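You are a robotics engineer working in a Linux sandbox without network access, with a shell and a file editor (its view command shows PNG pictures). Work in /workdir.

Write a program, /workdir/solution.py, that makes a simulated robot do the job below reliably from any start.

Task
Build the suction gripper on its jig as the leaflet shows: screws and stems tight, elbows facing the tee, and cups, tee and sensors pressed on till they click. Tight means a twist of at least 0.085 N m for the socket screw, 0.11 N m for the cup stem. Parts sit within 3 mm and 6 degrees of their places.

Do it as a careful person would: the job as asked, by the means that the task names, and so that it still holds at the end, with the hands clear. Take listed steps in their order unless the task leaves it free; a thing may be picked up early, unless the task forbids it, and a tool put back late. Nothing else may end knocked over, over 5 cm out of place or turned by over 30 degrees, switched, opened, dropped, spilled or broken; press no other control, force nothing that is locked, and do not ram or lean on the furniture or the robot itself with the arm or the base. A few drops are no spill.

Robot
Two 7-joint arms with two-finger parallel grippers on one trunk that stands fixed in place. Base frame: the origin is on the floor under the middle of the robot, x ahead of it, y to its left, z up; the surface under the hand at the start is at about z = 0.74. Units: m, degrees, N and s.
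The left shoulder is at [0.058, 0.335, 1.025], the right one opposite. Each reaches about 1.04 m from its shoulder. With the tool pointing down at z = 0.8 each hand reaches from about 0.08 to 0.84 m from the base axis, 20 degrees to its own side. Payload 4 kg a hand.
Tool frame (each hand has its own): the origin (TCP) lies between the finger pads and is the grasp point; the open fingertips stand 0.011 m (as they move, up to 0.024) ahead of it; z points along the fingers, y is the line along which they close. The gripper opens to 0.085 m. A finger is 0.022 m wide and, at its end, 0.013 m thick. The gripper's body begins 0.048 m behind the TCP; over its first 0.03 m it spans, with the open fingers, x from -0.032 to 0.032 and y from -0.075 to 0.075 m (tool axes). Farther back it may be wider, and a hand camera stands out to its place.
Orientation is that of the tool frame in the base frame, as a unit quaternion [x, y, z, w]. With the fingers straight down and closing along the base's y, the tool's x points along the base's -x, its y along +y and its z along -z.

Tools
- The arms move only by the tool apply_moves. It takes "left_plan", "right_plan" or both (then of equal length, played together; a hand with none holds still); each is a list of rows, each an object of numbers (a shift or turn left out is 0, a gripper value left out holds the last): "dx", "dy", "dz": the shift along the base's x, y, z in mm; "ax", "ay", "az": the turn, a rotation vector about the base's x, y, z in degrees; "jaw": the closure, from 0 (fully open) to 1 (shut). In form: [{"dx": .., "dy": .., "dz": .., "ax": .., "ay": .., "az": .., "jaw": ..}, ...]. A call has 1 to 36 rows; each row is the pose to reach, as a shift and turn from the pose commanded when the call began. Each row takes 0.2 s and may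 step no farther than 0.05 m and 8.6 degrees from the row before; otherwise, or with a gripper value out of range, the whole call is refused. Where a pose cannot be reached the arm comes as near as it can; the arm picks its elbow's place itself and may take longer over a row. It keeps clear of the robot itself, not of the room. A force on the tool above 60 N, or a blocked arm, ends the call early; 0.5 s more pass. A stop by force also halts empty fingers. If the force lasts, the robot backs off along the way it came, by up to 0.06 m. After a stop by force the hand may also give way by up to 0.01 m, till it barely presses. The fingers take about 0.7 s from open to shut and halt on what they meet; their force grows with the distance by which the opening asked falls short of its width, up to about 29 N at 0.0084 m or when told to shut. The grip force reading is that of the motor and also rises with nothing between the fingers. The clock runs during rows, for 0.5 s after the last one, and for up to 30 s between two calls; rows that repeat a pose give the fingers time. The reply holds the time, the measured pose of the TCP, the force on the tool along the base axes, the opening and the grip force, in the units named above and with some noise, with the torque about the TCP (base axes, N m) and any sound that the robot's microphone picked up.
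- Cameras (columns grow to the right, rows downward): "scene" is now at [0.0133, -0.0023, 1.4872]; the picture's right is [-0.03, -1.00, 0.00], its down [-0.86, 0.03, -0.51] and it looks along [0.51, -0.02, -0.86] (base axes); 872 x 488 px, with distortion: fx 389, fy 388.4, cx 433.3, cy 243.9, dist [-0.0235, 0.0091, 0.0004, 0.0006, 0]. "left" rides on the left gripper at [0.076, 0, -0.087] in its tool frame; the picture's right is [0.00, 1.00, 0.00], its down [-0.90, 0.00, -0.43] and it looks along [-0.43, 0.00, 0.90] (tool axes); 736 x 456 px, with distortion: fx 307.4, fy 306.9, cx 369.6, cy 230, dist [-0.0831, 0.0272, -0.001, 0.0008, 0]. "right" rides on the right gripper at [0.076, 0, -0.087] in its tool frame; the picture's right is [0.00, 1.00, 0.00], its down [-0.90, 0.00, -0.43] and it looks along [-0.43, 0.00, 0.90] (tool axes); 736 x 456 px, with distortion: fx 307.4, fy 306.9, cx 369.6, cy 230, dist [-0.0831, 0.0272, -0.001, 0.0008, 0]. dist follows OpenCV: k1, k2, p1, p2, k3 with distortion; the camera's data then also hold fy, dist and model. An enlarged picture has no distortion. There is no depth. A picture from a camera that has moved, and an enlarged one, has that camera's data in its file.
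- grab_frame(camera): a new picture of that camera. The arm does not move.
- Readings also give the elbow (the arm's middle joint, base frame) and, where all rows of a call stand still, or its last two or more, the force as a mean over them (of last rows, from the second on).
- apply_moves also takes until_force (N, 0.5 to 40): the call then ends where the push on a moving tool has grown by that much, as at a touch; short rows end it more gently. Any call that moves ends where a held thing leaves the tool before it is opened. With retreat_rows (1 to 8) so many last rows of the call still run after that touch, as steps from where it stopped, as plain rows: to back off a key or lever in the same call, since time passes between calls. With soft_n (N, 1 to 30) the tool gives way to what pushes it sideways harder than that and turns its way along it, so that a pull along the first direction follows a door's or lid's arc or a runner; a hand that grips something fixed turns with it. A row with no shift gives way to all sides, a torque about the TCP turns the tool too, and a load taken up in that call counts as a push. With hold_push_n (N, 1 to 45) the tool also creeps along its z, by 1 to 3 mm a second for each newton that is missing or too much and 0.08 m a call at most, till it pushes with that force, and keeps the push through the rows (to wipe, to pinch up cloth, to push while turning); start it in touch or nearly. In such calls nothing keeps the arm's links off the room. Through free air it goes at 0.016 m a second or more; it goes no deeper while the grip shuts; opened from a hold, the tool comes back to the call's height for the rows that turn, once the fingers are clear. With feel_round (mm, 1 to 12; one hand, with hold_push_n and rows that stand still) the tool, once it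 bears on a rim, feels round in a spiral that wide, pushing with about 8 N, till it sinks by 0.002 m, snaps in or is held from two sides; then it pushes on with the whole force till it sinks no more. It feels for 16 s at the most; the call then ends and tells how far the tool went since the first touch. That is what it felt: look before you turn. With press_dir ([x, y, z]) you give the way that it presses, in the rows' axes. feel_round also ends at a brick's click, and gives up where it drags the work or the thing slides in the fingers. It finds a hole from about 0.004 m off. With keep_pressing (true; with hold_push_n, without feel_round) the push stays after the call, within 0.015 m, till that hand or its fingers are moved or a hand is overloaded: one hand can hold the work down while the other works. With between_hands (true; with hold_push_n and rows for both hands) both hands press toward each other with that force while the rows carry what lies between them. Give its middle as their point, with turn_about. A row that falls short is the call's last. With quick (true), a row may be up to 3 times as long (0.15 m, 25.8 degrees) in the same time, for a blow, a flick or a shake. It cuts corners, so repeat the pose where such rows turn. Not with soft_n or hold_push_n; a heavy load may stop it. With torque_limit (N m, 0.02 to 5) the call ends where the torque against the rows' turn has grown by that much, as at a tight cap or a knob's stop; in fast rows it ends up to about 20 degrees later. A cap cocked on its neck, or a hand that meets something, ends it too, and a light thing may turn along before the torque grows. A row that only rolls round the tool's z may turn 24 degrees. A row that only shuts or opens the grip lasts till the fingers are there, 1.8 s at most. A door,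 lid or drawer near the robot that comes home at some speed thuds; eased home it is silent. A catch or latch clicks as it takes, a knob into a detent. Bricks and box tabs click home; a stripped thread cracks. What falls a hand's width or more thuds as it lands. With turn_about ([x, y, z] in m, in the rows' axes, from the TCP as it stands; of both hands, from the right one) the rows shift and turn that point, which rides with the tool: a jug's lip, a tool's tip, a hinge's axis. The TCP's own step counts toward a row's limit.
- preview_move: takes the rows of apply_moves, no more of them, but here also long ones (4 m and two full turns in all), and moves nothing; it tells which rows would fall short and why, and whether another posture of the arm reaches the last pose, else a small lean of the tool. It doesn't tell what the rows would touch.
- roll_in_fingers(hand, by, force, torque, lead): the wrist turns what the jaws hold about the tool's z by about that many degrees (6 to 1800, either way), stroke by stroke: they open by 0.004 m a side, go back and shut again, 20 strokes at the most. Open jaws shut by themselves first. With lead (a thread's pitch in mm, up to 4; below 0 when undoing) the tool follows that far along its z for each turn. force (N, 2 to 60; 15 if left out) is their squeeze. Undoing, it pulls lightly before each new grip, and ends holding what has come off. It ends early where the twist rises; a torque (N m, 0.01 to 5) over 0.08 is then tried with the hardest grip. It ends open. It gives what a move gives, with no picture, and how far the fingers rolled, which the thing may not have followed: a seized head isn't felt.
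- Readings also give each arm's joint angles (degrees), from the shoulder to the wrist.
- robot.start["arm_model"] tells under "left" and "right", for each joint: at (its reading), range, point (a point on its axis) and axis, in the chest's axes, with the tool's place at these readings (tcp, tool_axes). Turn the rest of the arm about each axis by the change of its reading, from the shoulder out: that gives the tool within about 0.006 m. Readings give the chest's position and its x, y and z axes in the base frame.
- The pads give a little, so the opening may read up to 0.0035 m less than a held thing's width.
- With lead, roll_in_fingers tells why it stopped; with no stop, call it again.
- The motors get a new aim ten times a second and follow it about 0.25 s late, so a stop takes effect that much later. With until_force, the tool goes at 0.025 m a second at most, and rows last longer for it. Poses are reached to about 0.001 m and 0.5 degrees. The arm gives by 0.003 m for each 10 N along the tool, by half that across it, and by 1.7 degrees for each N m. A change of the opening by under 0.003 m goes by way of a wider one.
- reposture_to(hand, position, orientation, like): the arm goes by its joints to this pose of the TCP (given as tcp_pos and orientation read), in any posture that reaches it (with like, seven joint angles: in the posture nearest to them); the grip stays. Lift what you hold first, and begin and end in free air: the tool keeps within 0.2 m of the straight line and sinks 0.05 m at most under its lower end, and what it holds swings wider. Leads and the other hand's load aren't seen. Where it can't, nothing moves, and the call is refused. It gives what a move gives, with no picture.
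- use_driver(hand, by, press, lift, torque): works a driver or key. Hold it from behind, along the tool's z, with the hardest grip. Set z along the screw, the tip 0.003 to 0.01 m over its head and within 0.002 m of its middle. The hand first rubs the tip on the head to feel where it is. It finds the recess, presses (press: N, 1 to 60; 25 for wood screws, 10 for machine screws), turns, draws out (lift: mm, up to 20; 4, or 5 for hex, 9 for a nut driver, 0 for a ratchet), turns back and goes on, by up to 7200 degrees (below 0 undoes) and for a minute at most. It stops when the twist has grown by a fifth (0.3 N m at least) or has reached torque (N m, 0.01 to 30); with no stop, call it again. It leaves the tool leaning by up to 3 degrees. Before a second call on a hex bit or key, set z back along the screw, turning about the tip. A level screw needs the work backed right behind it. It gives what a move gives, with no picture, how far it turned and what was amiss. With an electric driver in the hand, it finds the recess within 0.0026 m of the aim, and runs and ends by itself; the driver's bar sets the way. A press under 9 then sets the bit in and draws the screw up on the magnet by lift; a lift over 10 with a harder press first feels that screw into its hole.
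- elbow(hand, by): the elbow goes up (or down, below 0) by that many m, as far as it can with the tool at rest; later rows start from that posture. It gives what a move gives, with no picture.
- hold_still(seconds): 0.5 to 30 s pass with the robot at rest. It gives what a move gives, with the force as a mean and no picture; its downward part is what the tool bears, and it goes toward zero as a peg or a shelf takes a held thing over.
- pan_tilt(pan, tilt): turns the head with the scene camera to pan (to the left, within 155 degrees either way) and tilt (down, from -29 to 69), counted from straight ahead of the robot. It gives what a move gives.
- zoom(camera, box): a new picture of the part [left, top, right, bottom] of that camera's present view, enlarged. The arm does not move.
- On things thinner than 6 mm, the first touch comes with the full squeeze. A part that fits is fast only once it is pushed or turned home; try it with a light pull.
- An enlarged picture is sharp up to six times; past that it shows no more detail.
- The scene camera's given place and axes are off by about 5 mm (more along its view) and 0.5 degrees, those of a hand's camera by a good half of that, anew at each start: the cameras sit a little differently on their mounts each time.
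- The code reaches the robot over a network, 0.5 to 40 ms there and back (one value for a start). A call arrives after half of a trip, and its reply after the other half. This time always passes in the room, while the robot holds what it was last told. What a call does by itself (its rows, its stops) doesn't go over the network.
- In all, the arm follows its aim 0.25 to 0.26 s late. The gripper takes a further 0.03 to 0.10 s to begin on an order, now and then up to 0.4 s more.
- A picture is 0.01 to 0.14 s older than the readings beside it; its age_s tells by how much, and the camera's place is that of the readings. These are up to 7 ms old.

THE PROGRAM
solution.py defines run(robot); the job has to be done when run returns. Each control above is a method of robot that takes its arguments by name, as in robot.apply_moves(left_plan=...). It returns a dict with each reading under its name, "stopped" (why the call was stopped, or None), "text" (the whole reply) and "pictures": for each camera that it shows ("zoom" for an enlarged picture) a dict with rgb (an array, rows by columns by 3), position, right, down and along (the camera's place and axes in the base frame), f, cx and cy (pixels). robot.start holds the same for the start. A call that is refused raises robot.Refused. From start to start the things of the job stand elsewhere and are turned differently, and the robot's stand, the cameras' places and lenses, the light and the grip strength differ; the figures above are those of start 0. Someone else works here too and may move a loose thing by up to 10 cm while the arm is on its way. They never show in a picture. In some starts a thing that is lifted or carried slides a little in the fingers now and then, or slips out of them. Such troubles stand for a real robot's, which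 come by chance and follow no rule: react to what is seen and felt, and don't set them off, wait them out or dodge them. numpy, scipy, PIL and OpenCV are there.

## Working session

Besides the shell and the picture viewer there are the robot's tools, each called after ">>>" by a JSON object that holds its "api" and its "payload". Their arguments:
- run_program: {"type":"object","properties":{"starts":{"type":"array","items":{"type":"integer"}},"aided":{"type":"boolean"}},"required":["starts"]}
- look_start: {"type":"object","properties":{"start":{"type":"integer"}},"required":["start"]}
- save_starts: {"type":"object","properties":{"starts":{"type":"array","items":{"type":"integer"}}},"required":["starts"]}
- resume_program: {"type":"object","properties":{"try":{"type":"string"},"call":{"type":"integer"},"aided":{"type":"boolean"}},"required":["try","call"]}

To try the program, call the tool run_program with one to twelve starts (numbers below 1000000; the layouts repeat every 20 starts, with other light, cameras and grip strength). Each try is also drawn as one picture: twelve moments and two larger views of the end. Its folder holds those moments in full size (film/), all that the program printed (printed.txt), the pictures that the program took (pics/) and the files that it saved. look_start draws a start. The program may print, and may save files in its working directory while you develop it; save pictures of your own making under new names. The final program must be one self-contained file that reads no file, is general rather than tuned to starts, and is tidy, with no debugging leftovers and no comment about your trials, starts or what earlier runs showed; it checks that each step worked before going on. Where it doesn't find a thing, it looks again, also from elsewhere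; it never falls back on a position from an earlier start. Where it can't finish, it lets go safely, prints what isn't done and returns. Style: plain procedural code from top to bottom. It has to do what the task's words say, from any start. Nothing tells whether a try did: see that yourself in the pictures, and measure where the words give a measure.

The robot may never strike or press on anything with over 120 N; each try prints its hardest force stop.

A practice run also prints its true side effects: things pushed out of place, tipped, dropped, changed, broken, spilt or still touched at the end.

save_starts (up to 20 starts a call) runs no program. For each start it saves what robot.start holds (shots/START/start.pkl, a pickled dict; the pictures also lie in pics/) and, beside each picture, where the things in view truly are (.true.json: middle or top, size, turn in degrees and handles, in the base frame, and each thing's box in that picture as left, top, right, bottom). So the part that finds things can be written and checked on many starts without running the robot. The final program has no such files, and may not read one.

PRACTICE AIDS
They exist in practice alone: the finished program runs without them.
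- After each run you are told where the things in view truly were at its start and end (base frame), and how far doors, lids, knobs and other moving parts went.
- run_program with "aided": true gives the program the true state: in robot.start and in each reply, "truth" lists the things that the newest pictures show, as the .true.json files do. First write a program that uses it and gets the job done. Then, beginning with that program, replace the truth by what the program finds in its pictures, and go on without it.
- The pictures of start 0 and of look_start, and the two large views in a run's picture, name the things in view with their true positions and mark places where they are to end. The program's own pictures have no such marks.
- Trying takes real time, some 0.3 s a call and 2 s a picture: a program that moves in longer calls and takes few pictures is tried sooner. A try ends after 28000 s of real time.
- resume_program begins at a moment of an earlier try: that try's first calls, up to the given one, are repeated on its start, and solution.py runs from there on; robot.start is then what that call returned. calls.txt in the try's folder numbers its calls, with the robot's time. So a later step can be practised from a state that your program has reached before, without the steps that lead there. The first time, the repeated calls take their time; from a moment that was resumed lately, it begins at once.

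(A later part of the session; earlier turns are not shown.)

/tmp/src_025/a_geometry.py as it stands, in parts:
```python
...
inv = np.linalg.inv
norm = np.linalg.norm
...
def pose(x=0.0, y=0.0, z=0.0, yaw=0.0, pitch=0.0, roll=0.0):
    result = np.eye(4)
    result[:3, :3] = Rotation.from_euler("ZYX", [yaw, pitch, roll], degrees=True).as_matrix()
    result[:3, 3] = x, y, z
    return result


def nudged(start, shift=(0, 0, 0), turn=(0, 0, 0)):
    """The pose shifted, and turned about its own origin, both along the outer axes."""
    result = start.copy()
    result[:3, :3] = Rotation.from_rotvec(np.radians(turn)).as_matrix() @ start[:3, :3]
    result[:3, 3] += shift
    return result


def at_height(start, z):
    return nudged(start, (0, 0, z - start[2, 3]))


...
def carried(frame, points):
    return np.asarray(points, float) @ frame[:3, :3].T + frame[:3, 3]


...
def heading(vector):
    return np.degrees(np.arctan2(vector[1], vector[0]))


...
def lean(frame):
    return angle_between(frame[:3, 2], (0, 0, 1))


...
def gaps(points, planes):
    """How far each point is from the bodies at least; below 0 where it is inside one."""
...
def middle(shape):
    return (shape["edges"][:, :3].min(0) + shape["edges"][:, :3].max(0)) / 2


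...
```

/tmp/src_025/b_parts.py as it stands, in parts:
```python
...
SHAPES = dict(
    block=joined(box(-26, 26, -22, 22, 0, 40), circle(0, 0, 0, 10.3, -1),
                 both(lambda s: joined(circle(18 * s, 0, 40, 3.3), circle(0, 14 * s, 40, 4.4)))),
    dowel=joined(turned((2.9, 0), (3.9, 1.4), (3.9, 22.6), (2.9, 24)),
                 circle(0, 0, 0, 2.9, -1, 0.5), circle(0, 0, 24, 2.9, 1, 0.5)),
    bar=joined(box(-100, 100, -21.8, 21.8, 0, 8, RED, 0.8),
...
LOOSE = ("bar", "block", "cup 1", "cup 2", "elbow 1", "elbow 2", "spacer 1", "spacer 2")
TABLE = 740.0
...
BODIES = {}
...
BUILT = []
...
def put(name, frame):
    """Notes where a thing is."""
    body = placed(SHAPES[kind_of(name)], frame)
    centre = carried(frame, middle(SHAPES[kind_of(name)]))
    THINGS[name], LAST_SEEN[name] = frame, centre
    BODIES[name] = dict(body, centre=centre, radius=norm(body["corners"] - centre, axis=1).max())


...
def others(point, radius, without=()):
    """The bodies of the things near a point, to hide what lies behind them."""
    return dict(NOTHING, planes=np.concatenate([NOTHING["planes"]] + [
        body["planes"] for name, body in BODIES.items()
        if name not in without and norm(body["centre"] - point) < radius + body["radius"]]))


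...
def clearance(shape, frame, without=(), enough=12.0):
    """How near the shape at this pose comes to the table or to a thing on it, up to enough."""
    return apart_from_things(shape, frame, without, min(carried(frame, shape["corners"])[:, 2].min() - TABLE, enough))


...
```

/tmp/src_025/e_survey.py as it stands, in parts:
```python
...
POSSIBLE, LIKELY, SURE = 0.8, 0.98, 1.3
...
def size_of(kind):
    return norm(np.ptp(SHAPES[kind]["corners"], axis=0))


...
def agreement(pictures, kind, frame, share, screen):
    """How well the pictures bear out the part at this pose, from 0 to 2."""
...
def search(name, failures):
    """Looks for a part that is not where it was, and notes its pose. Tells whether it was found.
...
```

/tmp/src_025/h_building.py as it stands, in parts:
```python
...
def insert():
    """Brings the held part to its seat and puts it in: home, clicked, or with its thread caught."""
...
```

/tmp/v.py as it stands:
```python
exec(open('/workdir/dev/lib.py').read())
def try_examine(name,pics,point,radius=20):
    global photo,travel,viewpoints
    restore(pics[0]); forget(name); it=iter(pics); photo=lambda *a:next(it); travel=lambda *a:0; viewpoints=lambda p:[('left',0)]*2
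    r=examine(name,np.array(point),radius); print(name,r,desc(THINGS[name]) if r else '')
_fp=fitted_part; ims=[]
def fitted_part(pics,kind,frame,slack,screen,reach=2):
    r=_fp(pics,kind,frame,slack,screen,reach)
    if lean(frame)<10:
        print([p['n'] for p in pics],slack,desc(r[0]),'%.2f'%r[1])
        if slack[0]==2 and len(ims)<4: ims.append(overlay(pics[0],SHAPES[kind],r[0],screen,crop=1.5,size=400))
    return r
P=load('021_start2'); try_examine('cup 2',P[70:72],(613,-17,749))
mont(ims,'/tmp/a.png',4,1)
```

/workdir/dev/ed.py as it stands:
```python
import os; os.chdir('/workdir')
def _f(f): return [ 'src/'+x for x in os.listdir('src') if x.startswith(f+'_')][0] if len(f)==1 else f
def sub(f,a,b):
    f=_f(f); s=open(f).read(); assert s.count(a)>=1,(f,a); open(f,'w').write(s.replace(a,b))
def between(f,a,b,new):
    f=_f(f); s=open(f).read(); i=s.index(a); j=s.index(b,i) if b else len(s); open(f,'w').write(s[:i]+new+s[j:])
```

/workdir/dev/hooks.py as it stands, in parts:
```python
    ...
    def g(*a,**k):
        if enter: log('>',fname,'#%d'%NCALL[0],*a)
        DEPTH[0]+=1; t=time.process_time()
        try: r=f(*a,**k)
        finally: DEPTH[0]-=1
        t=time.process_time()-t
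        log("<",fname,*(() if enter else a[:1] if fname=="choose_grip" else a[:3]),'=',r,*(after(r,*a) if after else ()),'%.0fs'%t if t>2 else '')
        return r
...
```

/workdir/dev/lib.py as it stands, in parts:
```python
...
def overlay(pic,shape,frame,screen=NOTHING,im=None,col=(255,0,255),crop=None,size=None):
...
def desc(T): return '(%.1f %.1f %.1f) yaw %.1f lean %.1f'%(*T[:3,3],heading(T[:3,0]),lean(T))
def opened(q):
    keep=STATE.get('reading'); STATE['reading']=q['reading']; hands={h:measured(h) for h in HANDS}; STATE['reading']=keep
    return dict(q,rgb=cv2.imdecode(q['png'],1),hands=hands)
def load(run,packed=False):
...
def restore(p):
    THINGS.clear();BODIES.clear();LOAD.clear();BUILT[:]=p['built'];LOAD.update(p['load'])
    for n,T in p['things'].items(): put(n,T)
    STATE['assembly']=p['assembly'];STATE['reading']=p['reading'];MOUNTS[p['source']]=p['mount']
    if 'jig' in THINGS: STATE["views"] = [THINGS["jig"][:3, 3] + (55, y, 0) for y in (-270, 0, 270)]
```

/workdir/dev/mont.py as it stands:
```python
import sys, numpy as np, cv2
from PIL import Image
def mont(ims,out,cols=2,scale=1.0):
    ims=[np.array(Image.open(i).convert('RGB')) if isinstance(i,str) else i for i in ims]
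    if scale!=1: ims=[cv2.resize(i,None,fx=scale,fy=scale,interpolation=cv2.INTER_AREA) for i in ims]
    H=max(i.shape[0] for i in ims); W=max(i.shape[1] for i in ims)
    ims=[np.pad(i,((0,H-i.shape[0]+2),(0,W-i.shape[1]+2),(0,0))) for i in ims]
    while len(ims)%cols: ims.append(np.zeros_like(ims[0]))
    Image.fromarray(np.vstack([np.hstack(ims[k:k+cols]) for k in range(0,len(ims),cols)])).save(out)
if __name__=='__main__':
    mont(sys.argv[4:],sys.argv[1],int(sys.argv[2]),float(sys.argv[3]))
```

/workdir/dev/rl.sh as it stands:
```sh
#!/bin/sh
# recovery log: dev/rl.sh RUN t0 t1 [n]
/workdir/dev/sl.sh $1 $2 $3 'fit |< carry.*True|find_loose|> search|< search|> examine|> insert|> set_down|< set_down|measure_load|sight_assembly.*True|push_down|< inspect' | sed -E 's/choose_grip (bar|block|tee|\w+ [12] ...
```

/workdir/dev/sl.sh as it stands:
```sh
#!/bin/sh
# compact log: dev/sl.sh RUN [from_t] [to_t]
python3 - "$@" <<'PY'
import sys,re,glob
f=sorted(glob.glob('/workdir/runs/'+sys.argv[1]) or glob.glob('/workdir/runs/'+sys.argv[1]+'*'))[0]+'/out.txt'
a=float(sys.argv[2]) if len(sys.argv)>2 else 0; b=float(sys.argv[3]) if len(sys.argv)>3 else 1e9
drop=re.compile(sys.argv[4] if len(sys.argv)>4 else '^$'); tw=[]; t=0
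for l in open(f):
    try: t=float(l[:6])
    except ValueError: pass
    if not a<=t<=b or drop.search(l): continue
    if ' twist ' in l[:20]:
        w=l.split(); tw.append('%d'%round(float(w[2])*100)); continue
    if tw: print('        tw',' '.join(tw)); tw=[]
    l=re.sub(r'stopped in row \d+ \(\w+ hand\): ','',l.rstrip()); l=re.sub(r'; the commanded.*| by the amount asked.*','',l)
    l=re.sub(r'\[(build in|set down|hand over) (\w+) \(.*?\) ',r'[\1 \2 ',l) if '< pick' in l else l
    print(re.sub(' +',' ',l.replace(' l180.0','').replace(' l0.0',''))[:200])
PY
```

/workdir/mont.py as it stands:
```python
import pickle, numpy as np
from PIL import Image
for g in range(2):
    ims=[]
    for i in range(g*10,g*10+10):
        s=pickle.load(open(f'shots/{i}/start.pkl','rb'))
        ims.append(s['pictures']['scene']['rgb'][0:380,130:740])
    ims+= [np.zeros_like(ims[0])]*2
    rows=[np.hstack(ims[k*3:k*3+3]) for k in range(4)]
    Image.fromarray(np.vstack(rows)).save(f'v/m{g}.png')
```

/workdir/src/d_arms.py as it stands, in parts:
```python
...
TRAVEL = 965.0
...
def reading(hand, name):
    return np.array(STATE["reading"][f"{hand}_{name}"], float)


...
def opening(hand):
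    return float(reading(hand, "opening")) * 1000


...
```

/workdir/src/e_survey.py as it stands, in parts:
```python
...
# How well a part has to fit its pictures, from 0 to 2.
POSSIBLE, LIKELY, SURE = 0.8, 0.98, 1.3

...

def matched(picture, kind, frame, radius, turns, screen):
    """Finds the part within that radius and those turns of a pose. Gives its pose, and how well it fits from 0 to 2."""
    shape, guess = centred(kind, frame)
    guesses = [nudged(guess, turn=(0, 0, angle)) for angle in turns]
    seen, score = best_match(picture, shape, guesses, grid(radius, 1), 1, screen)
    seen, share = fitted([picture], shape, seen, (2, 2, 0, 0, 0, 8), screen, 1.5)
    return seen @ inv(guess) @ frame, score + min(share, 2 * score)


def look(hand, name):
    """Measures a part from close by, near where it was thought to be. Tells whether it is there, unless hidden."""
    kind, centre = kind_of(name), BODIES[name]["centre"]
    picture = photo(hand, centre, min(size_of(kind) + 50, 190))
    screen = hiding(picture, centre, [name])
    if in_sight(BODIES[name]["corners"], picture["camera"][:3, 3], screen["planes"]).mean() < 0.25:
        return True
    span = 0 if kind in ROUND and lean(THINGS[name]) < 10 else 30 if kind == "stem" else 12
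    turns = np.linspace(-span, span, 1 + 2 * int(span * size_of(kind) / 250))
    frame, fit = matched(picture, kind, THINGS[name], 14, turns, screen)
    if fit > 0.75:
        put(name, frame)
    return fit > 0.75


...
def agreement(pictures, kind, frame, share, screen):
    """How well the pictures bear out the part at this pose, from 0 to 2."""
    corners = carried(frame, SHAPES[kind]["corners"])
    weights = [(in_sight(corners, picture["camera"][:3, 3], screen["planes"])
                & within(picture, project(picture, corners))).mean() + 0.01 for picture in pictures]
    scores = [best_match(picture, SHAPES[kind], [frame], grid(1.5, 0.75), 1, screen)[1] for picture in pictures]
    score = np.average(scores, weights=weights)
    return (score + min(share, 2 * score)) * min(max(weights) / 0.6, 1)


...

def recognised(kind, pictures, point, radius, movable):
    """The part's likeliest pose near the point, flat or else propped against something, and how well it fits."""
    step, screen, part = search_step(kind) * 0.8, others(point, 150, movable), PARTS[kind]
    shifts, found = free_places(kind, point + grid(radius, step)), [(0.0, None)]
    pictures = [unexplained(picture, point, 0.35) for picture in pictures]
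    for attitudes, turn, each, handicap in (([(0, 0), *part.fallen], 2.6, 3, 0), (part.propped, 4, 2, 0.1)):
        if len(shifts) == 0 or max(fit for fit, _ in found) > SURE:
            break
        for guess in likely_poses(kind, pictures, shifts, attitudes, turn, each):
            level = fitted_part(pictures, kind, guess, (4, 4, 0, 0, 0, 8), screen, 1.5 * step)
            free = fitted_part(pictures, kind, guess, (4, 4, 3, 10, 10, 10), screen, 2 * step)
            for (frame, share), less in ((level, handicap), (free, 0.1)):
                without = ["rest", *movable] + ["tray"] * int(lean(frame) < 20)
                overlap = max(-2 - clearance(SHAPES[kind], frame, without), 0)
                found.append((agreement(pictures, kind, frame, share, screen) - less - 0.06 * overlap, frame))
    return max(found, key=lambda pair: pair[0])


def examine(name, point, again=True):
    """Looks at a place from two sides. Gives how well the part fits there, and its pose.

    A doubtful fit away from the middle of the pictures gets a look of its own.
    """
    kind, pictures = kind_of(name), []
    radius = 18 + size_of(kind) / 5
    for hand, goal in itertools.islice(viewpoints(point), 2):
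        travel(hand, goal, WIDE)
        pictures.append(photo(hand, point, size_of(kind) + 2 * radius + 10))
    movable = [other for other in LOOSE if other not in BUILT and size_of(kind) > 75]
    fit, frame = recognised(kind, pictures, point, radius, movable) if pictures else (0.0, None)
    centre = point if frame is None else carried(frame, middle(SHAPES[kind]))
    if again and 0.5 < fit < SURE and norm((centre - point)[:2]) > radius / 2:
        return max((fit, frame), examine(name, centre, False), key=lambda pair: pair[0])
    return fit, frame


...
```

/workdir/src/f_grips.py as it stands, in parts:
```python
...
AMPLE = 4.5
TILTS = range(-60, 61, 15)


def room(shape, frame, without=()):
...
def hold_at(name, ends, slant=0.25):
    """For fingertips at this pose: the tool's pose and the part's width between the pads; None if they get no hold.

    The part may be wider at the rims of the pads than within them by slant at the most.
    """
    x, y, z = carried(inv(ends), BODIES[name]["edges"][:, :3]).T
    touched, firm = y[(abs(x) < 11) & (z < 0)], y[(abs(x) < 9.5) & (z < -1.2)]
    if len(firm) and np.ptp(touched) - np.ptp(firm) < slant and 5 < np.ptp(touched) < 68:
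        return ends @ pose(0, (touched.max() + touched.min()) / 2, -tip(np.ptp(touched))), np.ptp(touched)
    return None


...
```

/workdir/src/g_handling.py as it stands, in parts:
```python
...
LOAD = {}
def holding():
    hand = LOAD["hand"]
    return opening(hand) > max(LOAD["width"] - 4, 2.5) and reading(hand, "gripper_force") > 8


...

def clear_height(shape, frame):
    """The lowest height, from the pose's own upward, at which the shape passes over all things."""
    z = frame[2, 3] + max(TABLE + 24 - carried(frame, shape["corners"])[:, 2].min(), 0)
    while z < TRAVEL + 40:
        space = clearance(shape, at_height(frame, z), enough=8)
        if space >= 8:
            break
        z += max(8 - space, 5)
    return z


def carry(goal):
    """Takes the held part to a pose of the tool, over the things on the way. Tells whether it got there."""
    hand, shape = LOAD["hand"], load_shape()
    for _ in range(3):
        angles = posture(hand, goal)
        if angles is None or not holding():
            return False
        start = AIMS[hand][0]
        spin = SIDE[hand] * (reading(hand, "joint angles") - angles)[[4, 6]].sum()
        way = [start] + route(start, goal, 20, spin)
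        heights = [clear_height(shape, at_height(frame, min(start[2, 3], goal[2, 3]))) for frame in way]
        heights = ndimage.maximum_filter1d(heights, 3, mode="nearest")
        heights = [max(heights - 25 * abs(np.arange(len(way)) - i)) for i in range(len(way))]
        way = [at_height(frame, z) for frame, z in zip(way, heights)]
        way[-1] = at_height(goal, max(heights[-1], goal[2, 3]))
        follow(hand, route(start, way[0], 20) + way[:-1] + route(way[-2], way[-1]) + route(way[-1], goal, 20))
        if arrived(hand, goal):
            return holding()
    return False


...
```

```bash
cd /workdir; cat > dev/t29.py <<'EOF'
# logged look fits by kind
import sys,re,glob,collections,numpy as np
R=collections.defaultdict(list)
for f in sorted(sum((glob.glob('/workdir/runs/%s_*/out.txt'%a) for a in sys.argv[1:]),[])):
    last=None
    for l in open(f):
        m=re.search(r'fit matched (pic\d+) \(.*?\) ([-\d.]+)',l)
        if m: last=(m[1],float(m[2]))
        m=re.search(r'< look \w+ (\w+)(?: \d)? = (\w+) .*?(?:TRUE \[(.*?)\].*)?$',l)
        if m and last:
            e=np.linalg.norm(np.array(m[3].split(','),float)) if m[3] else 999
            R[m[1]].append((last[1],e,f.split('/')[-2][:3]+'_'+f.split('/')[-2][9:],last[0])); last=None
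for k,v in R.items():
    v.sort(); print(k,len(v),' '.join('%d(e%.0f %s %s)'%(100*a,e,r,p) for a,e,r,p in v if a<0.95 or e>6))
EOF
python3 dev/t29.py 022 023 025; grep -B1 -A12 "examine = \[1.18" runs/025_start35/out.txt | cut -c1-170 | head -30
```

```text
block 75 70(e1 025_30 pic29) 81(e999 025_30 pic44) 94(e999 025_30 pic42) 97(e9 025_30 pic24) 98(e7 025_30 pic40) 98(e11 025_30 pic41) 102(e9 025_30 pic25) 107(e10 025_30 pic39) 112(e999 025_30 pic43) 118(e12 025_30 pic37)
dowel 123 6(e58 025_36 pic33) 59(e51 023_23 pic42) 69(e155 023_16 pic48) 71(e51 023_16 pic52)
bar 100 69(e16 023_17 pic69) 74(e10 023_17 pic73) 76(e16 023_17 pic68) 78(e2 023_27 pic97) 79(e14 025_37 pic141) 79(e18 023_17 pic87) 81(e18 023_17 pic92) 87(e11 023_17 pic82) 87(e13 023_17 pic63) 88(e19 023_17 pic88) 90(e14 025_37 pic134) 93(e10 023_17 pic64) 93(e15 025_37 pic140) 93(e16 023_17 pic86) 98(e9 022_7 pic27) 117(e6 025_37 pic153) 120(e8 025_37 pic133) 122(e10 023_17 pic59) 123(e8 023_27 pic101)
screw 68 6(e57 022_9 pic45)
stem 77 78(e0 023_26 pic44)
elbow 72 2(e53 023_18 pic53) 2(e57 025_39 pic47) 4(e67 023_19 pic46) 5(e50 022_13 pic36) 5(e57 022_11 pic40) 5(e63 023_24 pic43) 94(e2 023_24 pic66)
spacer 73 4(e66 023_26 pic70)
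cup 69 
tee 29 7(e999 023_24 pic127) 112(e999 022_4 pic69) 121(e999 022_5 pic109) 121(e999 023_19 pic140) 123(e999 025_39 pic103) 123(e999 025_39 pic107) 124(e999 023_26 pic85) 126(e999 022_11 pic57) 127(e999 023_21 pic94) 127(e999 025_29 pic101) 128(e999 025_31 pic127) 131(e999 022_14 pic51) 131(e999 022_4 pic59) 133(e999 022_8 pic85) 135(e999 023_22 pic145) 136(e999 022_13 pic71) 137(e999 022_6 pic64) 138(e999 025_34 pic113) 139(e999 023_18 pic109) 139(e999 025_28 pic100)
sensor 77 10(e76 023_24 pic149) 19(e28 023_24 pic200) 130(e8 023_24 pic153)
```

```bash
cd /workdir; python3 - <<'EOF'
exec(open('dev/ed.py').read())
sub('e','POSSIBLE, LIKELY, SURE = 0.8, 0.98, 1.3','POSSIBLE, LIKELY, SURE = 0.58, 0.8, 1.2')
sub('e','''def matched(picture''','''def fit_of(kind, score, share):
    """How well a part fits, from 0 to 2. A dowel is so small and plain that much else looks like it."""
    return score + min(share, 2 * score) - 0.2 * (kind == "dowel")


def matched(picture''')
sub('e','''Gives its pose, and how well it fits from 0 to 2."""''','''Gives its pose, and how well it fits."""''')
sub('e','return seen @ inv(guess) @ frame, score + min(share, 2 * score)','return seen @ inv(guess) @ frame, fit_of(kind, score, share)')
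sub('e','''    if fit > 0.75:
        put(name, frame)
    return fit > 0.75''','''    if fit > POSSIBLE:
        put(name, frame)
    return fit > POSSIBLE''')
sub('e','''"""How well the pictures bear out the part at this pose, from 0 to 2."""''','''"""How well the pictures bear out the part at this pose."""''')
sub('e','''    score = np.average(scores, weights=weights)
    return (score + min(share, 2 * score)) * min(max(weights) / 0.6, 1)''','''    return fit_of(kind, np.average(scores, weights=weights), share) * min(max(weights) / 0.6, 1)''')
sub('e','''def recognised(''','''def settled(kind, frame, without):
    """The pose raised out of whatever the part seems to be sunk into, if a little will do."""
    raised = (nudged(frame, (0, 0, z)) for z in np.arange(0, 4.1, 0.5))
    return next((near for near in raised if clearance(SHAPES[kind], near, without) > -0.3), frame)


def recognised(''')
sub('e','''                found.append((agreement(pictures, kind, frame, share, screen) - less - 0.06 * overlap, frame))''','''                fit = agreement(pictures, kind, frame, share, screen) - less - 0.06 * overlap
                found.append((fit, settled(kind, frame, without)))''')
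sub('e','if again and 0.5 < fit < SURE','if again and 0.4 < fit < SURE')
EOF
dev/rl.sh 025_start36 540 1374 60 | cut -c1-150; grep -n thud runs/025_start36/out.txt | cut -c1-200
```

```text
 541 hand_over = True
 549 ! #292 right (445 -52 850 y29 l179) F [0, 1, 1] op 7 force
 551 insert = True
 553 seen_on_assembly pic58 dowel 2 = (446 -50 810 y91) seat (446 -50 810 y91) TRUE [-0, -0, 0] y-151 t180
 553 build_in = True 21s
 553 > build_in #296 bar
 553 choose ...
 562 look right bar = True (647 -70 756 y97) TRUE [-0, -1, 0] y-83 t0
 566 pick bar [build in right 43 14] = True
 566 way_out right = [[0, 0, 4] [0, 0, 14]]
 572 FORCED drop bar at (-8 -69 104 y3 l0)
 572 carry (460 -49 866 y91) = False
 572 insert = False
 585 spots [pic60] [551, -61, 762] [602, -166, 746] [587, 50, 746] [458, -31, 828] [668, -67, 746]
 596 examine = [1 (558 -62 749 y-87 l28)] TRUE [-0, -0, 0] y-88 t30 63s
 596 choose ...
 631 look left bar = True (558 -63 749 y-87 l28) TRUE [-0, 0, 0] y-88 t30
 635 ! #328 left (560 21 771 y-87 l179) F [-0, -0, 1] op 41 force
 636 pick bar [set down left 26 14] = True
 636 way_out left = [[0, 0, 4] [0, 0, 14]]
 645 ! #333 left (503 -61 940 y-179 l179) F [-0, 0, -0] op 84 heard: thud, thud
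 645 spots [pic64]
 652 spots [pic65 pic66 pic67 pic68 pic69 pic70]
 668 spots [pic71]
 675 spots [pic72]
 683 spots [pic73]
 683 spots [pic65 pic66 pic67 pic68 pic69 pic70]
 696 spots [pic74]
 704 spots [pic75]
 713 spots [pic76]
 719 spots [pic77]
 730 spots [pic78]
 741 spots [pic79] [235, -66, 746]
 752 examine = [0 (285 -61 773 y90 l53)] TRUE [60, -90, -771] y39 t0 75s
 791 spots [pic82]
 800 spots [pic83] [235, -212, 746]
 813 examine = [0 (288 -221 756 y90 l50)] TRUE [57, 69, -755] y39 t0 71s
 852 spots [pic86]
 862 spots [pic87] [250, 89, 762]
 873 examine = [0 (287 84 756 y89 l56)] TRUE [58, -236, -754] y39 t0 69s
 913 spots [pic90]
 922 spots [pic91]
 928 spots [pic92] [244, -361, 762]
 937 examine = [0 (293 -336 760 y89 l70)] TRUE [51, 184, -757] y39 t0 70s
 975 spots [pic95]
 985 spots [pic96]
 991 spots [pic97]
 998 spots [pic98]
1004 spots [pic99]
1011 spots [pic100 pic101 pic102 pic103 pic104 pic105]
1032 spots [pic106]
1040 spots [pic107]
1048 spots [pic108]
1048 spots [pic100 pic101 pic102 pic103 pic104 pic105]
1064 spots [pic109]
1072 spots [pic110]
1081 spots [pic111]
1087 spots [pic112]
1099 spots [pic113]
1110 spots [pic114] [235, -66, 746]
228: 645.7   ! #333 left (503.2 -61.2 940.9 y-179.9 l179.8) F [-0.9, 0.0, -0.1] op 84.70 heard: thud, thud  
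```

```bash
cd /workdir; dev/sl.sh 025_start36 596 646 'fit ' | cut -c1-200; sed -n 326,335p runs/025_start36/calls.txt; cat dev/v.py; python3 dev/v.py 025_start36 '60 61 62 63 64 71' 3 0.6
```

```text
 596.1 < examine = [1.63 (558.0 -62.1 749.6 y-87.9 l28.9)] TRUE [-0.1, -0.8, 0.9] y-88.0 t30 63s
 596.1 < search = True 64s
 596.1 < choose_grip bar = [set down left (560.7 23.1 770.0 y-87.8) 26.69 14]
 631.5 < look left bar = True (558.0 -63.1 749.6 y-87.8 l28.9) TRUE [-0.1, 0.2, 0.9] y-88.0 t30
 635.2 ! #328 left (560.9 21.7 771.3 y-87.9 l179.8) F [-0.4, -0.3, 1.9] op 41.80 force
 636.1 < pick bar [set down left 26.69 14] = True
 636.1 < way_out left = [[0, 0, 4] [0, 0, 14]]
 637.8 > search #330 bar []
 645.7 ! #333 left (503.2 -61.2 940.9 y-179.9 l179.8) F [-0.9, 0.0, -0.1] op 84.70 heard: thud, thud
 645.7 spots [pic64]
326 631.5 s zoom
327 633.0 s apply_moves
328 635.2 s apply_moves
329 636.1 s apply_moves
330 637.8 s apply_moves
331 639.5 s apply_moves
332 644.3 s reposture_to
333 645.7 s apply_moves
334 645.8 s zoom
335 647.3 s apply_moves
# view pics: dev/v.py RUN 'i j k' [cols] [scale] [o: overlay]
import sys; sys.path.insert(0,'/workdir/dev')
from lib import *
P=load(sys.argv[1]); ims=[]
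for i in map(int,sys.argv[2].split()):
    p=P[i]; restore(p); im=p['rgb'].copy()
    if len(sys.argv)>5:
        for n,T in THINGS.items():
            if n not in('neighbour','leaflet'): im=overlay(p,SHAPES[kind_of(n)],T,others(T[:3,3],100,[n]),im)
        if LOAD and p['source']==LOAD['hand'] and p['opening']<LOAD['width']+2: im=overlay(p,SHAPES[kind_of(LOAD['name'])],p['tool']@LOAD['pose'],im=im,col=(0,255,255))
    s=float(sys.argv[4]) if len(sys.argv)>4 else 1
    ims.append(label(cv2.resize(im,(int(736*s),int(456*s)),interpolation=cv2.INTER_AREA),'%d %s'%(i,p['tag'])))
c=int(sys.argv[3]) if len(sys.argv)>3 else 2
while len(ims)%c: ims.append(ims[0]*0)
cv2.imwrite('/workdir/v.png',np.vstack([np.hstack(ims[i:i+c]) for i in range(0,len(ims),c)])[...,::-1])
```

View /workdir/v.png

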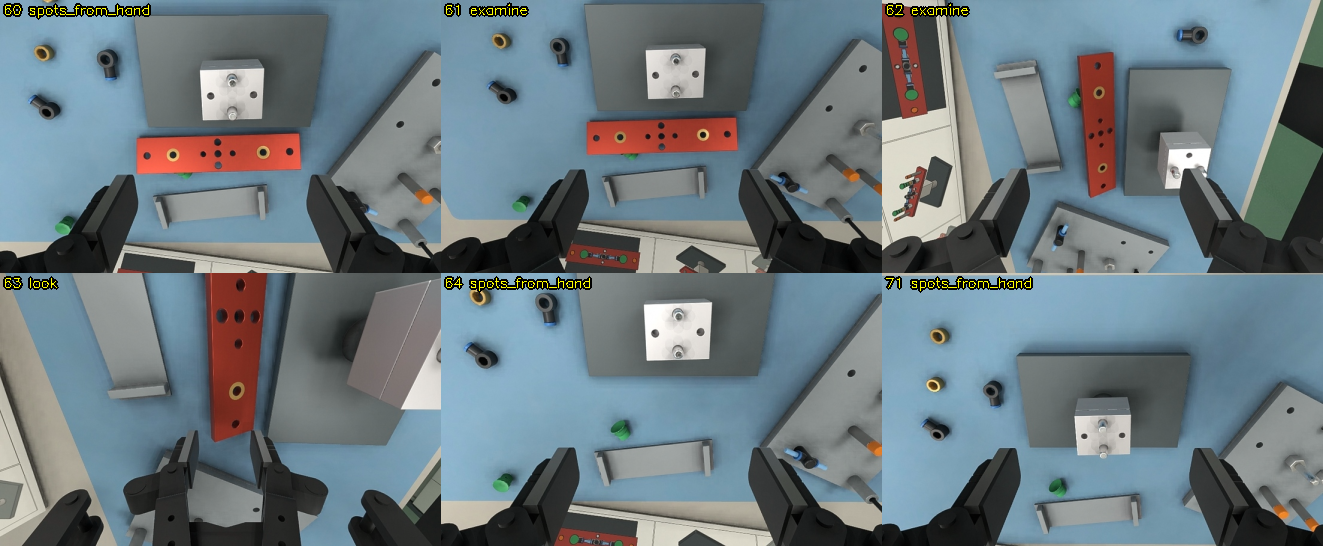

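```bash
cd /workdir
python3 - <<'EOF'
exec(open('dev/ed.py').read())
sub('f','''TILTS = range(-60, 61, 15)
''','''TILTS = range(-60, 61, 15)
BETWEEN_TIPS = np.array(list(itertools.product((-9, 9), np.arange(-45, 45, 0.2), (-1.3, -0.1))))
''')
sub('f','''    x, y, z = carried(inv(ends), BODIES[name]["edges"][:, :3]).T
''','''    section = BETWEEN_TIPS[gaps(carried(ends, BETWEEN_TIPS), BODIES[name]["planes"]) < 0]
    x, y, z = np.vstack([carried(inv(ends), BODIES[name]["edges"][:, :3]), section]).T
''')
sub('g','''    hand = LOAD["hand"]
    return opening(hand) > max(LOAD["width"] - 4, 2.5) and reading(hand, "gripper_force") > 8''','''    return opening(LOAD["hand"]) > 2 and reading(LOAD["hand"], "gripper_force") > 8''')
EOF
dev/rl.sh 025_start37 950 1900 90 | cut -c1-130 | grep -v "way_out\|choose\|spots"
```

```text
 966 examine = [1 (444 23 740 y90)] TRUE [-0, -0, 0] y-90 t0 25s
 998 look left bar = True (444 23 740 y90) TRUE [-0, -0, 0] y-90 t0
1003 pick bar [set down left 43 14] = True
1038 examine = [1 (558 -197 746 y-89 l7)] TRUE [-1, -1, -0] y-89 t18 22s
1065 look right bar = True (556 -199 746 y-89 l7) TRUE [0, 0, -0] y-89 t18
1070 pick bar [build in right 43 14] = True
1074 ! #510 right (468 -105 792 y90 l176) F [0, 1, 1] op 0 the held thing left the tool one
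1076 FORCED drop bar at (-107 -106 28 y-179 l3)
1076 carry (359 0 866 y90) = False
1076 insert = False
1094 examine = [1 (480 -116 736 y85 l1)] TRUE [0, -0, 3] y-94 t0 22s
1121 look right bar = True (479 -117 736 y85 l1) TRUE [0, 0, 3] y-94 t0
1124 ! #531 right (475 -154 776 y85 l164) F [-1, 0, 1] op 57 force
1126 pick bar [set down right 43 14] = False
1144 examine = [1 (480 -115 737 y85 l1)] TRUE [-0, -1, 2] y-94 t0 23s
1173 look right bar = True (478 -117 737 y85 l1) TRUE [1, 0, 2] y-94 t0
1176 ! #552 right (478 -117 770 y85 l179) F [-0, 0, 0] op 58 force
1178 pick bar [set down right 43 14] = False
1196 examine = [1 (480 -116 740 y85)] TRUE [-0, -0, -0] y-94 t0 22s
1222 look right bar = True (480 -116 740 y85) TRUE [-0, -0, 0] y-94 t0
1226 ! #573 right (480 -116 768 y85 l179) F [0, -0, -0] op 58 force
1227 pick bar [build in right 43 14] = False
1246 examine = [1 (480 -115 737 y85 l1)] TRUE [0, -1, 2] y-94 t0 23s
1282 look right bar = True (480 -114 737 y85 l1) TRUE [0, -3, 2] y-94 t0
1287 pick bar [set down right 43 14] = True
1292 ! #598 right (548 -200 777 y-94 l179) F [-0, 1, -2] op 44 force
1322 examine = [1 (549 -201 744 y85 l20)] TRUE [-0, 0, 3] y-95 t21 72s
1356 look right bar = True (548 -202 744 y85 l20) TRUE [0, 1, 3] y-95 t21
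1361 pick bar [set down right 43 14] = True
1387 examine = [1 (548 -199 745 y84 l20)] TRUE [0, 0, 2] y-96 t21 83s
1430 look right bar = True (548 -198 745 y84 l20) TRUE [-0, -0, 2] y-96 t21
1435 pick bar [set down right 43 14] = True
1470 examine = [1 (547 -199 744 y84 l20)] TRUE [0, -0, 3] y-96 t22 81s
1513 look right bar = True (548 -197 744 y84 l20) TRUE [-0, -2, 3] y-96 t22
1519 pick bar [set down right 43 14] = True
1554 examine = [1 (547 -201 745 y84 l20)] TRUE [0, -0, 3] y-96 t22 83s
1589 look right bar = True (543 -208 745 y84 l20) TRUE [4, 6, 3] y-96 t22
1591 pick bar [set down right 43 14] = False
1596 look right bar = True (545 -215 745 y84 l20) TRUE [2, 13, 3] y-96 t22
1598 pick bar [set down right 43 14] = False
1605 look right bar = True (545 -202 745 y84 l20) TRUE [2, 1, 3] y-96 t22
1607 pick bar [set down right 43 14] = False
1620 look right bar = True (547 -198 745 y84 l20) TRUE [0, -3, 3] y-96 t22
1625 pick bar [set down right 43 14] = True
1661 examine = [1 (552 -201 740 y74)] TRUE [-1, -0, 6] y-107 t4 25s
1692 look right bar = True (547 -214 740 y73) TRUE [3, 13, 6] y-107 t4
1693 pick bar [set down right 43 14] = False
1698 look right bar = True (549 -213 740 y73) TRUE [1, 12, 6] y-107 t4
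1703 pick bar [set down right 43 14] = True
1733 examine = [1 (552 -185 741 y73 l3)] TRUE [-0, -0, 4] y-106 t4 26s
1764 look right bar = True (550 -189 741 y74 l3) TRUE [1, 3, 4] y-106 t4
1769 pick bar [set down right 43 14] = True
```

```bash
cd /workdir; dev/rl.sh 025_start30 730 1300 90 | cut -c1-130 | grep -v "way_out\|choose"; grep "< examine" runs/025_start30/out.txt | tail -16 | cut -c1-130 | head -8
```

```text
 730 pick bar [build in left 43 14] = True
 735 FORCED drop bar at (-0 -145 29 y-2 l0)
 735 carry (360 49 866 y-90) = False
 735 insert = False
 743 spots [pic72] [529, 52, 750] [568, 163, 746] [559, -62, 746]
 753 examine = [1 (523 50 756 y87)] TRUE [0, 0, 0] y-93 t0 65s
 787 look left bar = True (524 50 756 y86) TRUE [-0, 0, 0] y-93 t0
 792 pick bar [build in left 43 14] = True
 799 FORCED drop bar at (0 -0 103 y-0 l0)
 799 carry (360 49 866 y-90) = False
 799 insert = False
 801 seen_on_assembly pic76 bar = None seat (360 50 822 y89) TRUE [109, -3, -72] y-88 t28
 808 seen_on_assembly pic77 bar = None seat (360 49 822 y89) TRUE [109, -2, -72] y-88 t28
 811 spots [pic78] [462, 59, 762] [366, 74, 828] [462, -58, 746]
 823 examine = [1 (472 47 749 y-87 l30)] TRUE [-0, -0, 0] y-88 t28 77s
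 857 look left bar = True (472 46 749 y-87 l30) TRUE [-0, 0, 0] y-88 t28
 860 ! #424 left (474 92 784 y-87 l179) F [0, -0, 1] op 43 force
 862 pick bar [set down left 29 14] = False
 869 spots [pic82] [470, 55, 746] [500, -59, 746] [482, 172, 746] [380, 58, 828]
 880 examine = [1 (471 46 749 y-86 l28)] TRUE [-0, 0, 0] y-87 t27 75s
 914 look left bar = True (472 46 749 y-87 l28) TRUE [-1, 0, 0] y-87 t27
 918 pick bar [set down left 29 14] = True
 928 spots [pic86] [425, 24, 762]
 939 examine = [0 (428 69 778 y162 l90)] TRUE [15, -33, 34] y-173 t86 84s
 976 spots [pic89 pic90 pic91 pic92 pic93 pic94] [441, 48, 762] [345, 33, 828]
 999 examine = [0 (439 67 776 y167 l70)] TRUE [5, -31, 34] y-173 t86 83s
1042 examine = [0 (314 46 756 y88)] TRUE [130, -6, 52] y-173 t86 95s
1079 spots [pic99]
1087 spots [pic100] [457, 86, 746] [382, 41, 828] [364, 158, 746]
1102 examine = [0 (441 85 763 y171 l4)] TRUE [3, -45, 44] y-173 t86 85s
1145 examine = [0 (428 64 777 y166 l92)] TRUE [15, -28, 34] y-173 t86 92s
1190 examine = [0 (421 166 755 y171 l9)] TRUE [24, -126, 52] y-173 t86 86s
1227 spots [pic107] [502, 41, 746] [385, 32, 762]
1290 examine = [0 (439 72 760 y170 l64)] TRUE [5, -35, 49] y-173 t86 65s
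1290 examine = [0 (453 72 773 y167 l57)] TRUE [-8, -35, 36] y-173 t86 130s
 939.2   < examine = [0.46 (428.6 69.2 778.0 y162.0 l90.9)] TRUE [15.2, -33.0, 34.0] y-173.0 t86 84s
 999.0   < examine = [0.39 (439.2 67.7 776.3 y167.5 l70.8)] TRUE [5.0, -31.4, 34.4] y-173.0 t86 83s
1042.3   < examine = [0.14 (314.8 46.7 756.0 y88.9 l0.0)] TRUE [130.2, -6.7, 52.0] y-173.0 t86 95s
1102.6   < examine = [0.28 (441.8 85.4 763.8 y171.1 l4.5)] TRUE [3.5, -45.5, 44.2] y-173.0 t86 85s
1145.9   < examine = [0.42 (428.7 64.5 777.5 y166.8 l92.6)] TRUE [15.4, -28.3, 34.7] y-173.0 t86 92s
1190.3   < examine = [0.09 (421.5 166.5 755.6 y171.7 l9.0)] TRUE [24.1, -126.6, 52.4] y-173.0 t86 86s
1290.3    < examine = [0.29 (439.5 72.1 760.8 y170.9 l64.7)] TRUE [5.1, -35.7, 49.5] y-173.0 t86 65s
1290.3   < examine = [0.50 (453.0 72.0 773.4 y167.1 l57.6)] TRUE [-8.8, -35.3, 36.4] y-173.0 t86 130s
```

```bash
cd /workdir; python3 - <<'EOF'
exec(open('dev/ed.py').read())
sub('g','''def clear_height(shape, frame):
    """The lowest height, from the pose's own upward, at which the shape passes over all things."""
    z = frame[2, 3] + max(TABLE + 24 - carried(frame, shape["corners"])[:, 2].min(), 0)
    while z < TRAVEL + 40:
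        space = clearance(shape, at_height(frame, z), enough=8)
        if space >= 8:
            break
        z += max(8 - space, 5)
    return z


def carry(goal):''','''def clear_height(shape, frame, margin):
    """The lowest height, from the pose's own upward, at which the shape passes over all things."""
    z = frame[2, 3] + max(TABLE + 16 + margin - carried(frame, shape["corners"])[:, 2].min(), 0)
    while z < TRAVEL + 40:
        space = clearance(shape, at_height(frame, z), enough=margin)
        if space >= margin:
            break
        z += max(margin - space, 5)
    return z


def carry(goal, margin=8):''')
sub('g','min(start[2, 3], goal[2, 3]))) for frame in way]','min(start[2, 3], goal[2, 3])), margin) for frame in way]')
EOF
grep -n "build_in.*tee" runs/025_start34/out.txt; dev/rl.sh 025_start34 1480 2080 90 | cut -c1-130 | grep -v "way_out\|choose" | head -34
```

```text
554:1497.1 > build_in #727 tee
1481 pick cup 2 [build in right 21 14] = True
1493 ! #724 right (459 55 896 y88 l176) F [0, 3, 0] op 21 force
1495 ! #725 right (460 52 892 y88 l176) F [0, 2, 2] op 21 heard: snap
1495 insert = True 2s
1497 build_in = True 18s
1497 > build_in #727 tee
1522 look left tee = True (585 229 747 y99)
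1526 pick tee [build in left 14 14] = True
1538 FORCED drop tee at (0 -0 115 y178 l0)
1538 carry (459 -1 884 y-91) = False
1538 insert = False
1540 seen_on_assembly pic114 tee = None seat (460 -1 822 y89)
1549 seen_on_assembly pic115 tee = None seat (459 -0 822 y88)
1552 spots [pic116] [447, -13, 836]
1563 examine = [0 (440 -39 832 y163 l74)] 129s
1600 spots [pic119 pic120 pic121 pic122 pic123 pic124] [446, -11, 836] [473, -29, 762]
1625 examine = [0 (448 -0 865 y-14 l140)] 135s
1664 spots [pic127] [447, -15, 836]
1672 spots [pic128] [426, 33, 762] [438, -12, 836]
1686 examine = [0 (446 32 792 y-107)] 101s
1723 spots [pic131] [447, -18, 836] [375, -18, 746] [324, -27, 746]
1741 examine = [0 (400 -0 792 y-84)] 63s
1784 examine = [0 (302 -19 741 y-67 l42)] 54s
1784 spots [pic119 pic120 pic121 pic122 pic123 pic124] [443, -8, 836] [287, 40, 746] [284, 229, 746] [302, -41, 746] [524, 454, 74
1828 examine = [0 (300 31 741 y-112 l45)] 44s
1874 examine = [0 (312 245 740 y85)] 50s
1917 examine = [0 (301 -72 741 y-112 l42)] 51s
1964 examine = [0 (523 456 740 y4)] 57s
1999 spots [pic144] [426, 35, 762] [438, -10, 836] [315, -43, 746]
2013 examine = [0 (286 -31 774 y109 l139)] 55s
2044 FAILED tee
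2051 > build_in #863 sensor 1
2064 look left sensor 1 = True (526 260 747 y9) TRUE [-0, 0, -0] y-81 t0
2068 pick sensor 1 [build in left 11 14] = True
```

```bash
cd /workdir; python3 dev/crop.py 025_start34:447,-10,840:114:110 025_start34:447,-10,840:116:110 025_start34:447,-10,840:117:110 025_start34:447,-10,840:118:110 025_start34:447,-10,840:125:110 025_start34:447,-10,840:126:110; grep "< examine" runs/025_start34/out.txt | sed -n 11,14p | cut -c1-120; cat dev/crop.py
```

```text
1347.5   < examine = [1.41 (457.8 -79.7 830.0 y0.0 l0.0)] TRUE [0.2, 0.7, 0.1] y-100.0 t0 4s
1412.6   < examine = [1.12 (588.0 -134.6 753.9 y102.5 l96.5)] TRUE [0.0, 0.2, -1.8] y-161.0 t95 7s
1465.3   < examine = [1.34 (610.0 -301.5 740.2 y0.0 l2.1)] TRUE [-0.6, 1.4, -0.1] y95.0 t0 3s
1563.0   < examine = [0.52 (440.0 -39.7 832.3 y163.4 l74.5)]  129s
# dev/crop.py run:x,y,z[:pic[:span]] ... -> v.png crops round a point
import sys; sys.path.insert(0,'/workdir/dev')
from lib import *
ims=[]; C={}
for a in sys.argv[1:]:
    w=a.split(':'); P=C.setdefault(w[0],None) or load(w[0]); C[w[0]]=P; pos=np.array(w[1].split(','),float)
    p=P[int(w[2])]; c=project(p,pos); k=300/(float(w[3] if len(w)>3 else 110)*pixels_per_mm(p,pos))
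    ims.append(label(cv2.warpAffine(p['rgb'],np.array([[k,0,150-c[0]*k],[0,k,150-c[1]*k]]),(300,300)),w[0][-2:]+' pic%s %s'%(w[2],p['tag'][:9])))
while len(ims)%4: ims.append(ims[0]*0)
cv2.imwrite('/workdir/v.png',np.vstack([np.hstack(ims[i:i+4]) for i in range(0,len(ims),4)])[...,::-1])
```

View /workdir/v.png

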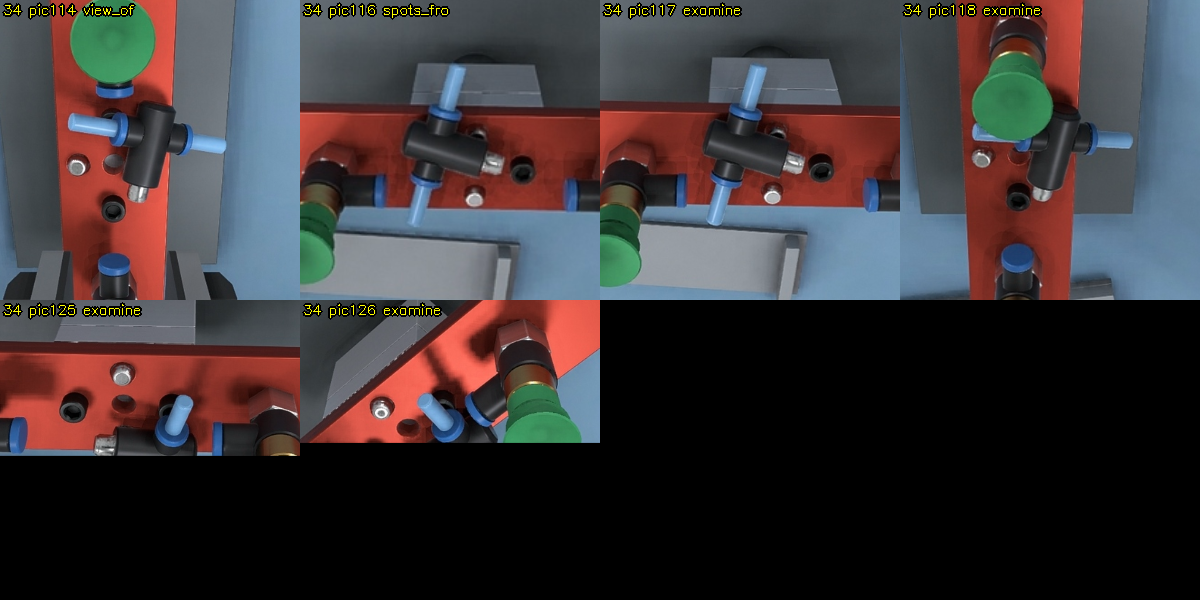

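```bash
cd /workdir; cat > dev/t30.py <<'EOF'
# replay one examine: t30.py RUN kind x,y,z pic1 pic2 [v]
import sys; sys.path.insert(0,'/workdir/dev')
from lib import *
import lib
P=load(sys.argv[1],True); kind=sys.argv[2]; pt=np.array(sys.argv[3].split(','),float); ps=[opened(P[int(i)]) for i in sys.argv[4:6]]; restore(ps[0]); del P
mv=[o for o in LOOSE if o not in BUILT and size_of(kind)>75]
_fp=lib.fitted_part
def fp(ps,kind,g,slack,screen,reach):
    f,s=_fp(ps,kind,g,slack,screen,reach); m=lambda T:carried(T,middle(SHAPES[kind])).round()
    print('  ',m(g),'y%.0f l%.0f'%(heading(g[:3,2]),lean(g)),'->',m(f),'y%.0f l%.0f'%(heading(f[:3,2]),lean(f)),'share %.2f'%s,'clr %.1f'%clearance(SHAPES[kind],f,['tray',*mv]),'agr %.2f'%agreement(ps,kind,f,s,screen)) if slack[2] else 0
    return f,s
lib.fitted_part=fp
t=time.time(); fit,fr=recognised(kind,ps,pt,18+size_of(kind)/5,mv); print(fit,desc(fr),time.time()-t)
cv2.imwrite('/workdir/v.png',np.hstack([overlay(p,SHAPES[kind],fr,others(pt,150,mv),crop=1.8,size=400) for p in ps])[...,::-1])
EOF
OMP_NUM_THREADS=1 python3 dev/t30.py 025_start34 tee 447,-13,836 117 118
```

```text
   [447.  -7. 837.] y-101 l90 -> [447.  -7. 838.] y-103 l91 share 0.52 clr -3.2 agr 0.43
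   [443. -23. 837.] y78 l90 -> [443. -23. 838.] y76 l89 share 0.46 clr -2.7 agr 0.37
   [439. -19. 848.] y164 l180 -> [439. -19. 849.] y37 l179 share 0.33 clr 0.5 agr 0.20
   [477. -21. 774.] y0 l0 -> [477. -21. 774.] y138 l0 share 0.06 clr -9.3 agr 0.00
   [445. -17. 837.] y90 l90 -> [445. -17. 837.] y91 l90 share 0.32 clr -3.8 agr 0.15
   [471. -19. 774.] y0 l0 -> [471. -19. 774.] y87 l0 share 0.00 clr -10.0 agr -0.00
   [449. -21. 848.] y168 l180 -> [449. -20. 849.] y176 l177 share 0.40 clr -1.4 agr 0.21
   [439. -27. 848.] y94 l180 -> [439. -27. 848.] y113 l180 share 0.25 clr -0.4 agr 0.11
   [445.  -9. 843.] y-107 l90 -> [446.  -8. 843.] y-107 l89 share 0.49 clr 1.5 agr 0.55
   [447.  -7. 837.] y-101 l90 -> [447.  -7. 838.] y-103 l91 share 0.51 clr -3.3 agr 0.42
   [443. -11. 848.] y-88 l140 -> [443. -10. 847.] y-87 l140 share 0.44 clr -0.5 agr 0.43
   [445.  -9. 845.] y-95 l110 -> [445.  -8. 844.] y-96 l115 share 0.53 clr 0.4 agr 0.58
   [445.  -9. 842.] y-95 l110 -> [445.  -9. 843.] y-94 l111 share 0.42 clr -1.5 agr 0.39
   [447.  -9. 840.] y-114 l70 -> [448.  -9. 838.] y-113 l74 share 0.55 clr -3.1 agr 0.62
   [443.  -7. 840.] y-101 l70 -> [443.  -8. 840.] y-104 l69 share 0.42 clr -2.7 agr 0.33
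   [443. -23. 840.] y82 l70 -> [443. -23. 838.] y79 l75 share 0.53 clr -1.3 agr 0.55
0.48444415239752614 (446.8 7.9 851.6) yaw -17.4 lean 115.0 130.14201140403748
```

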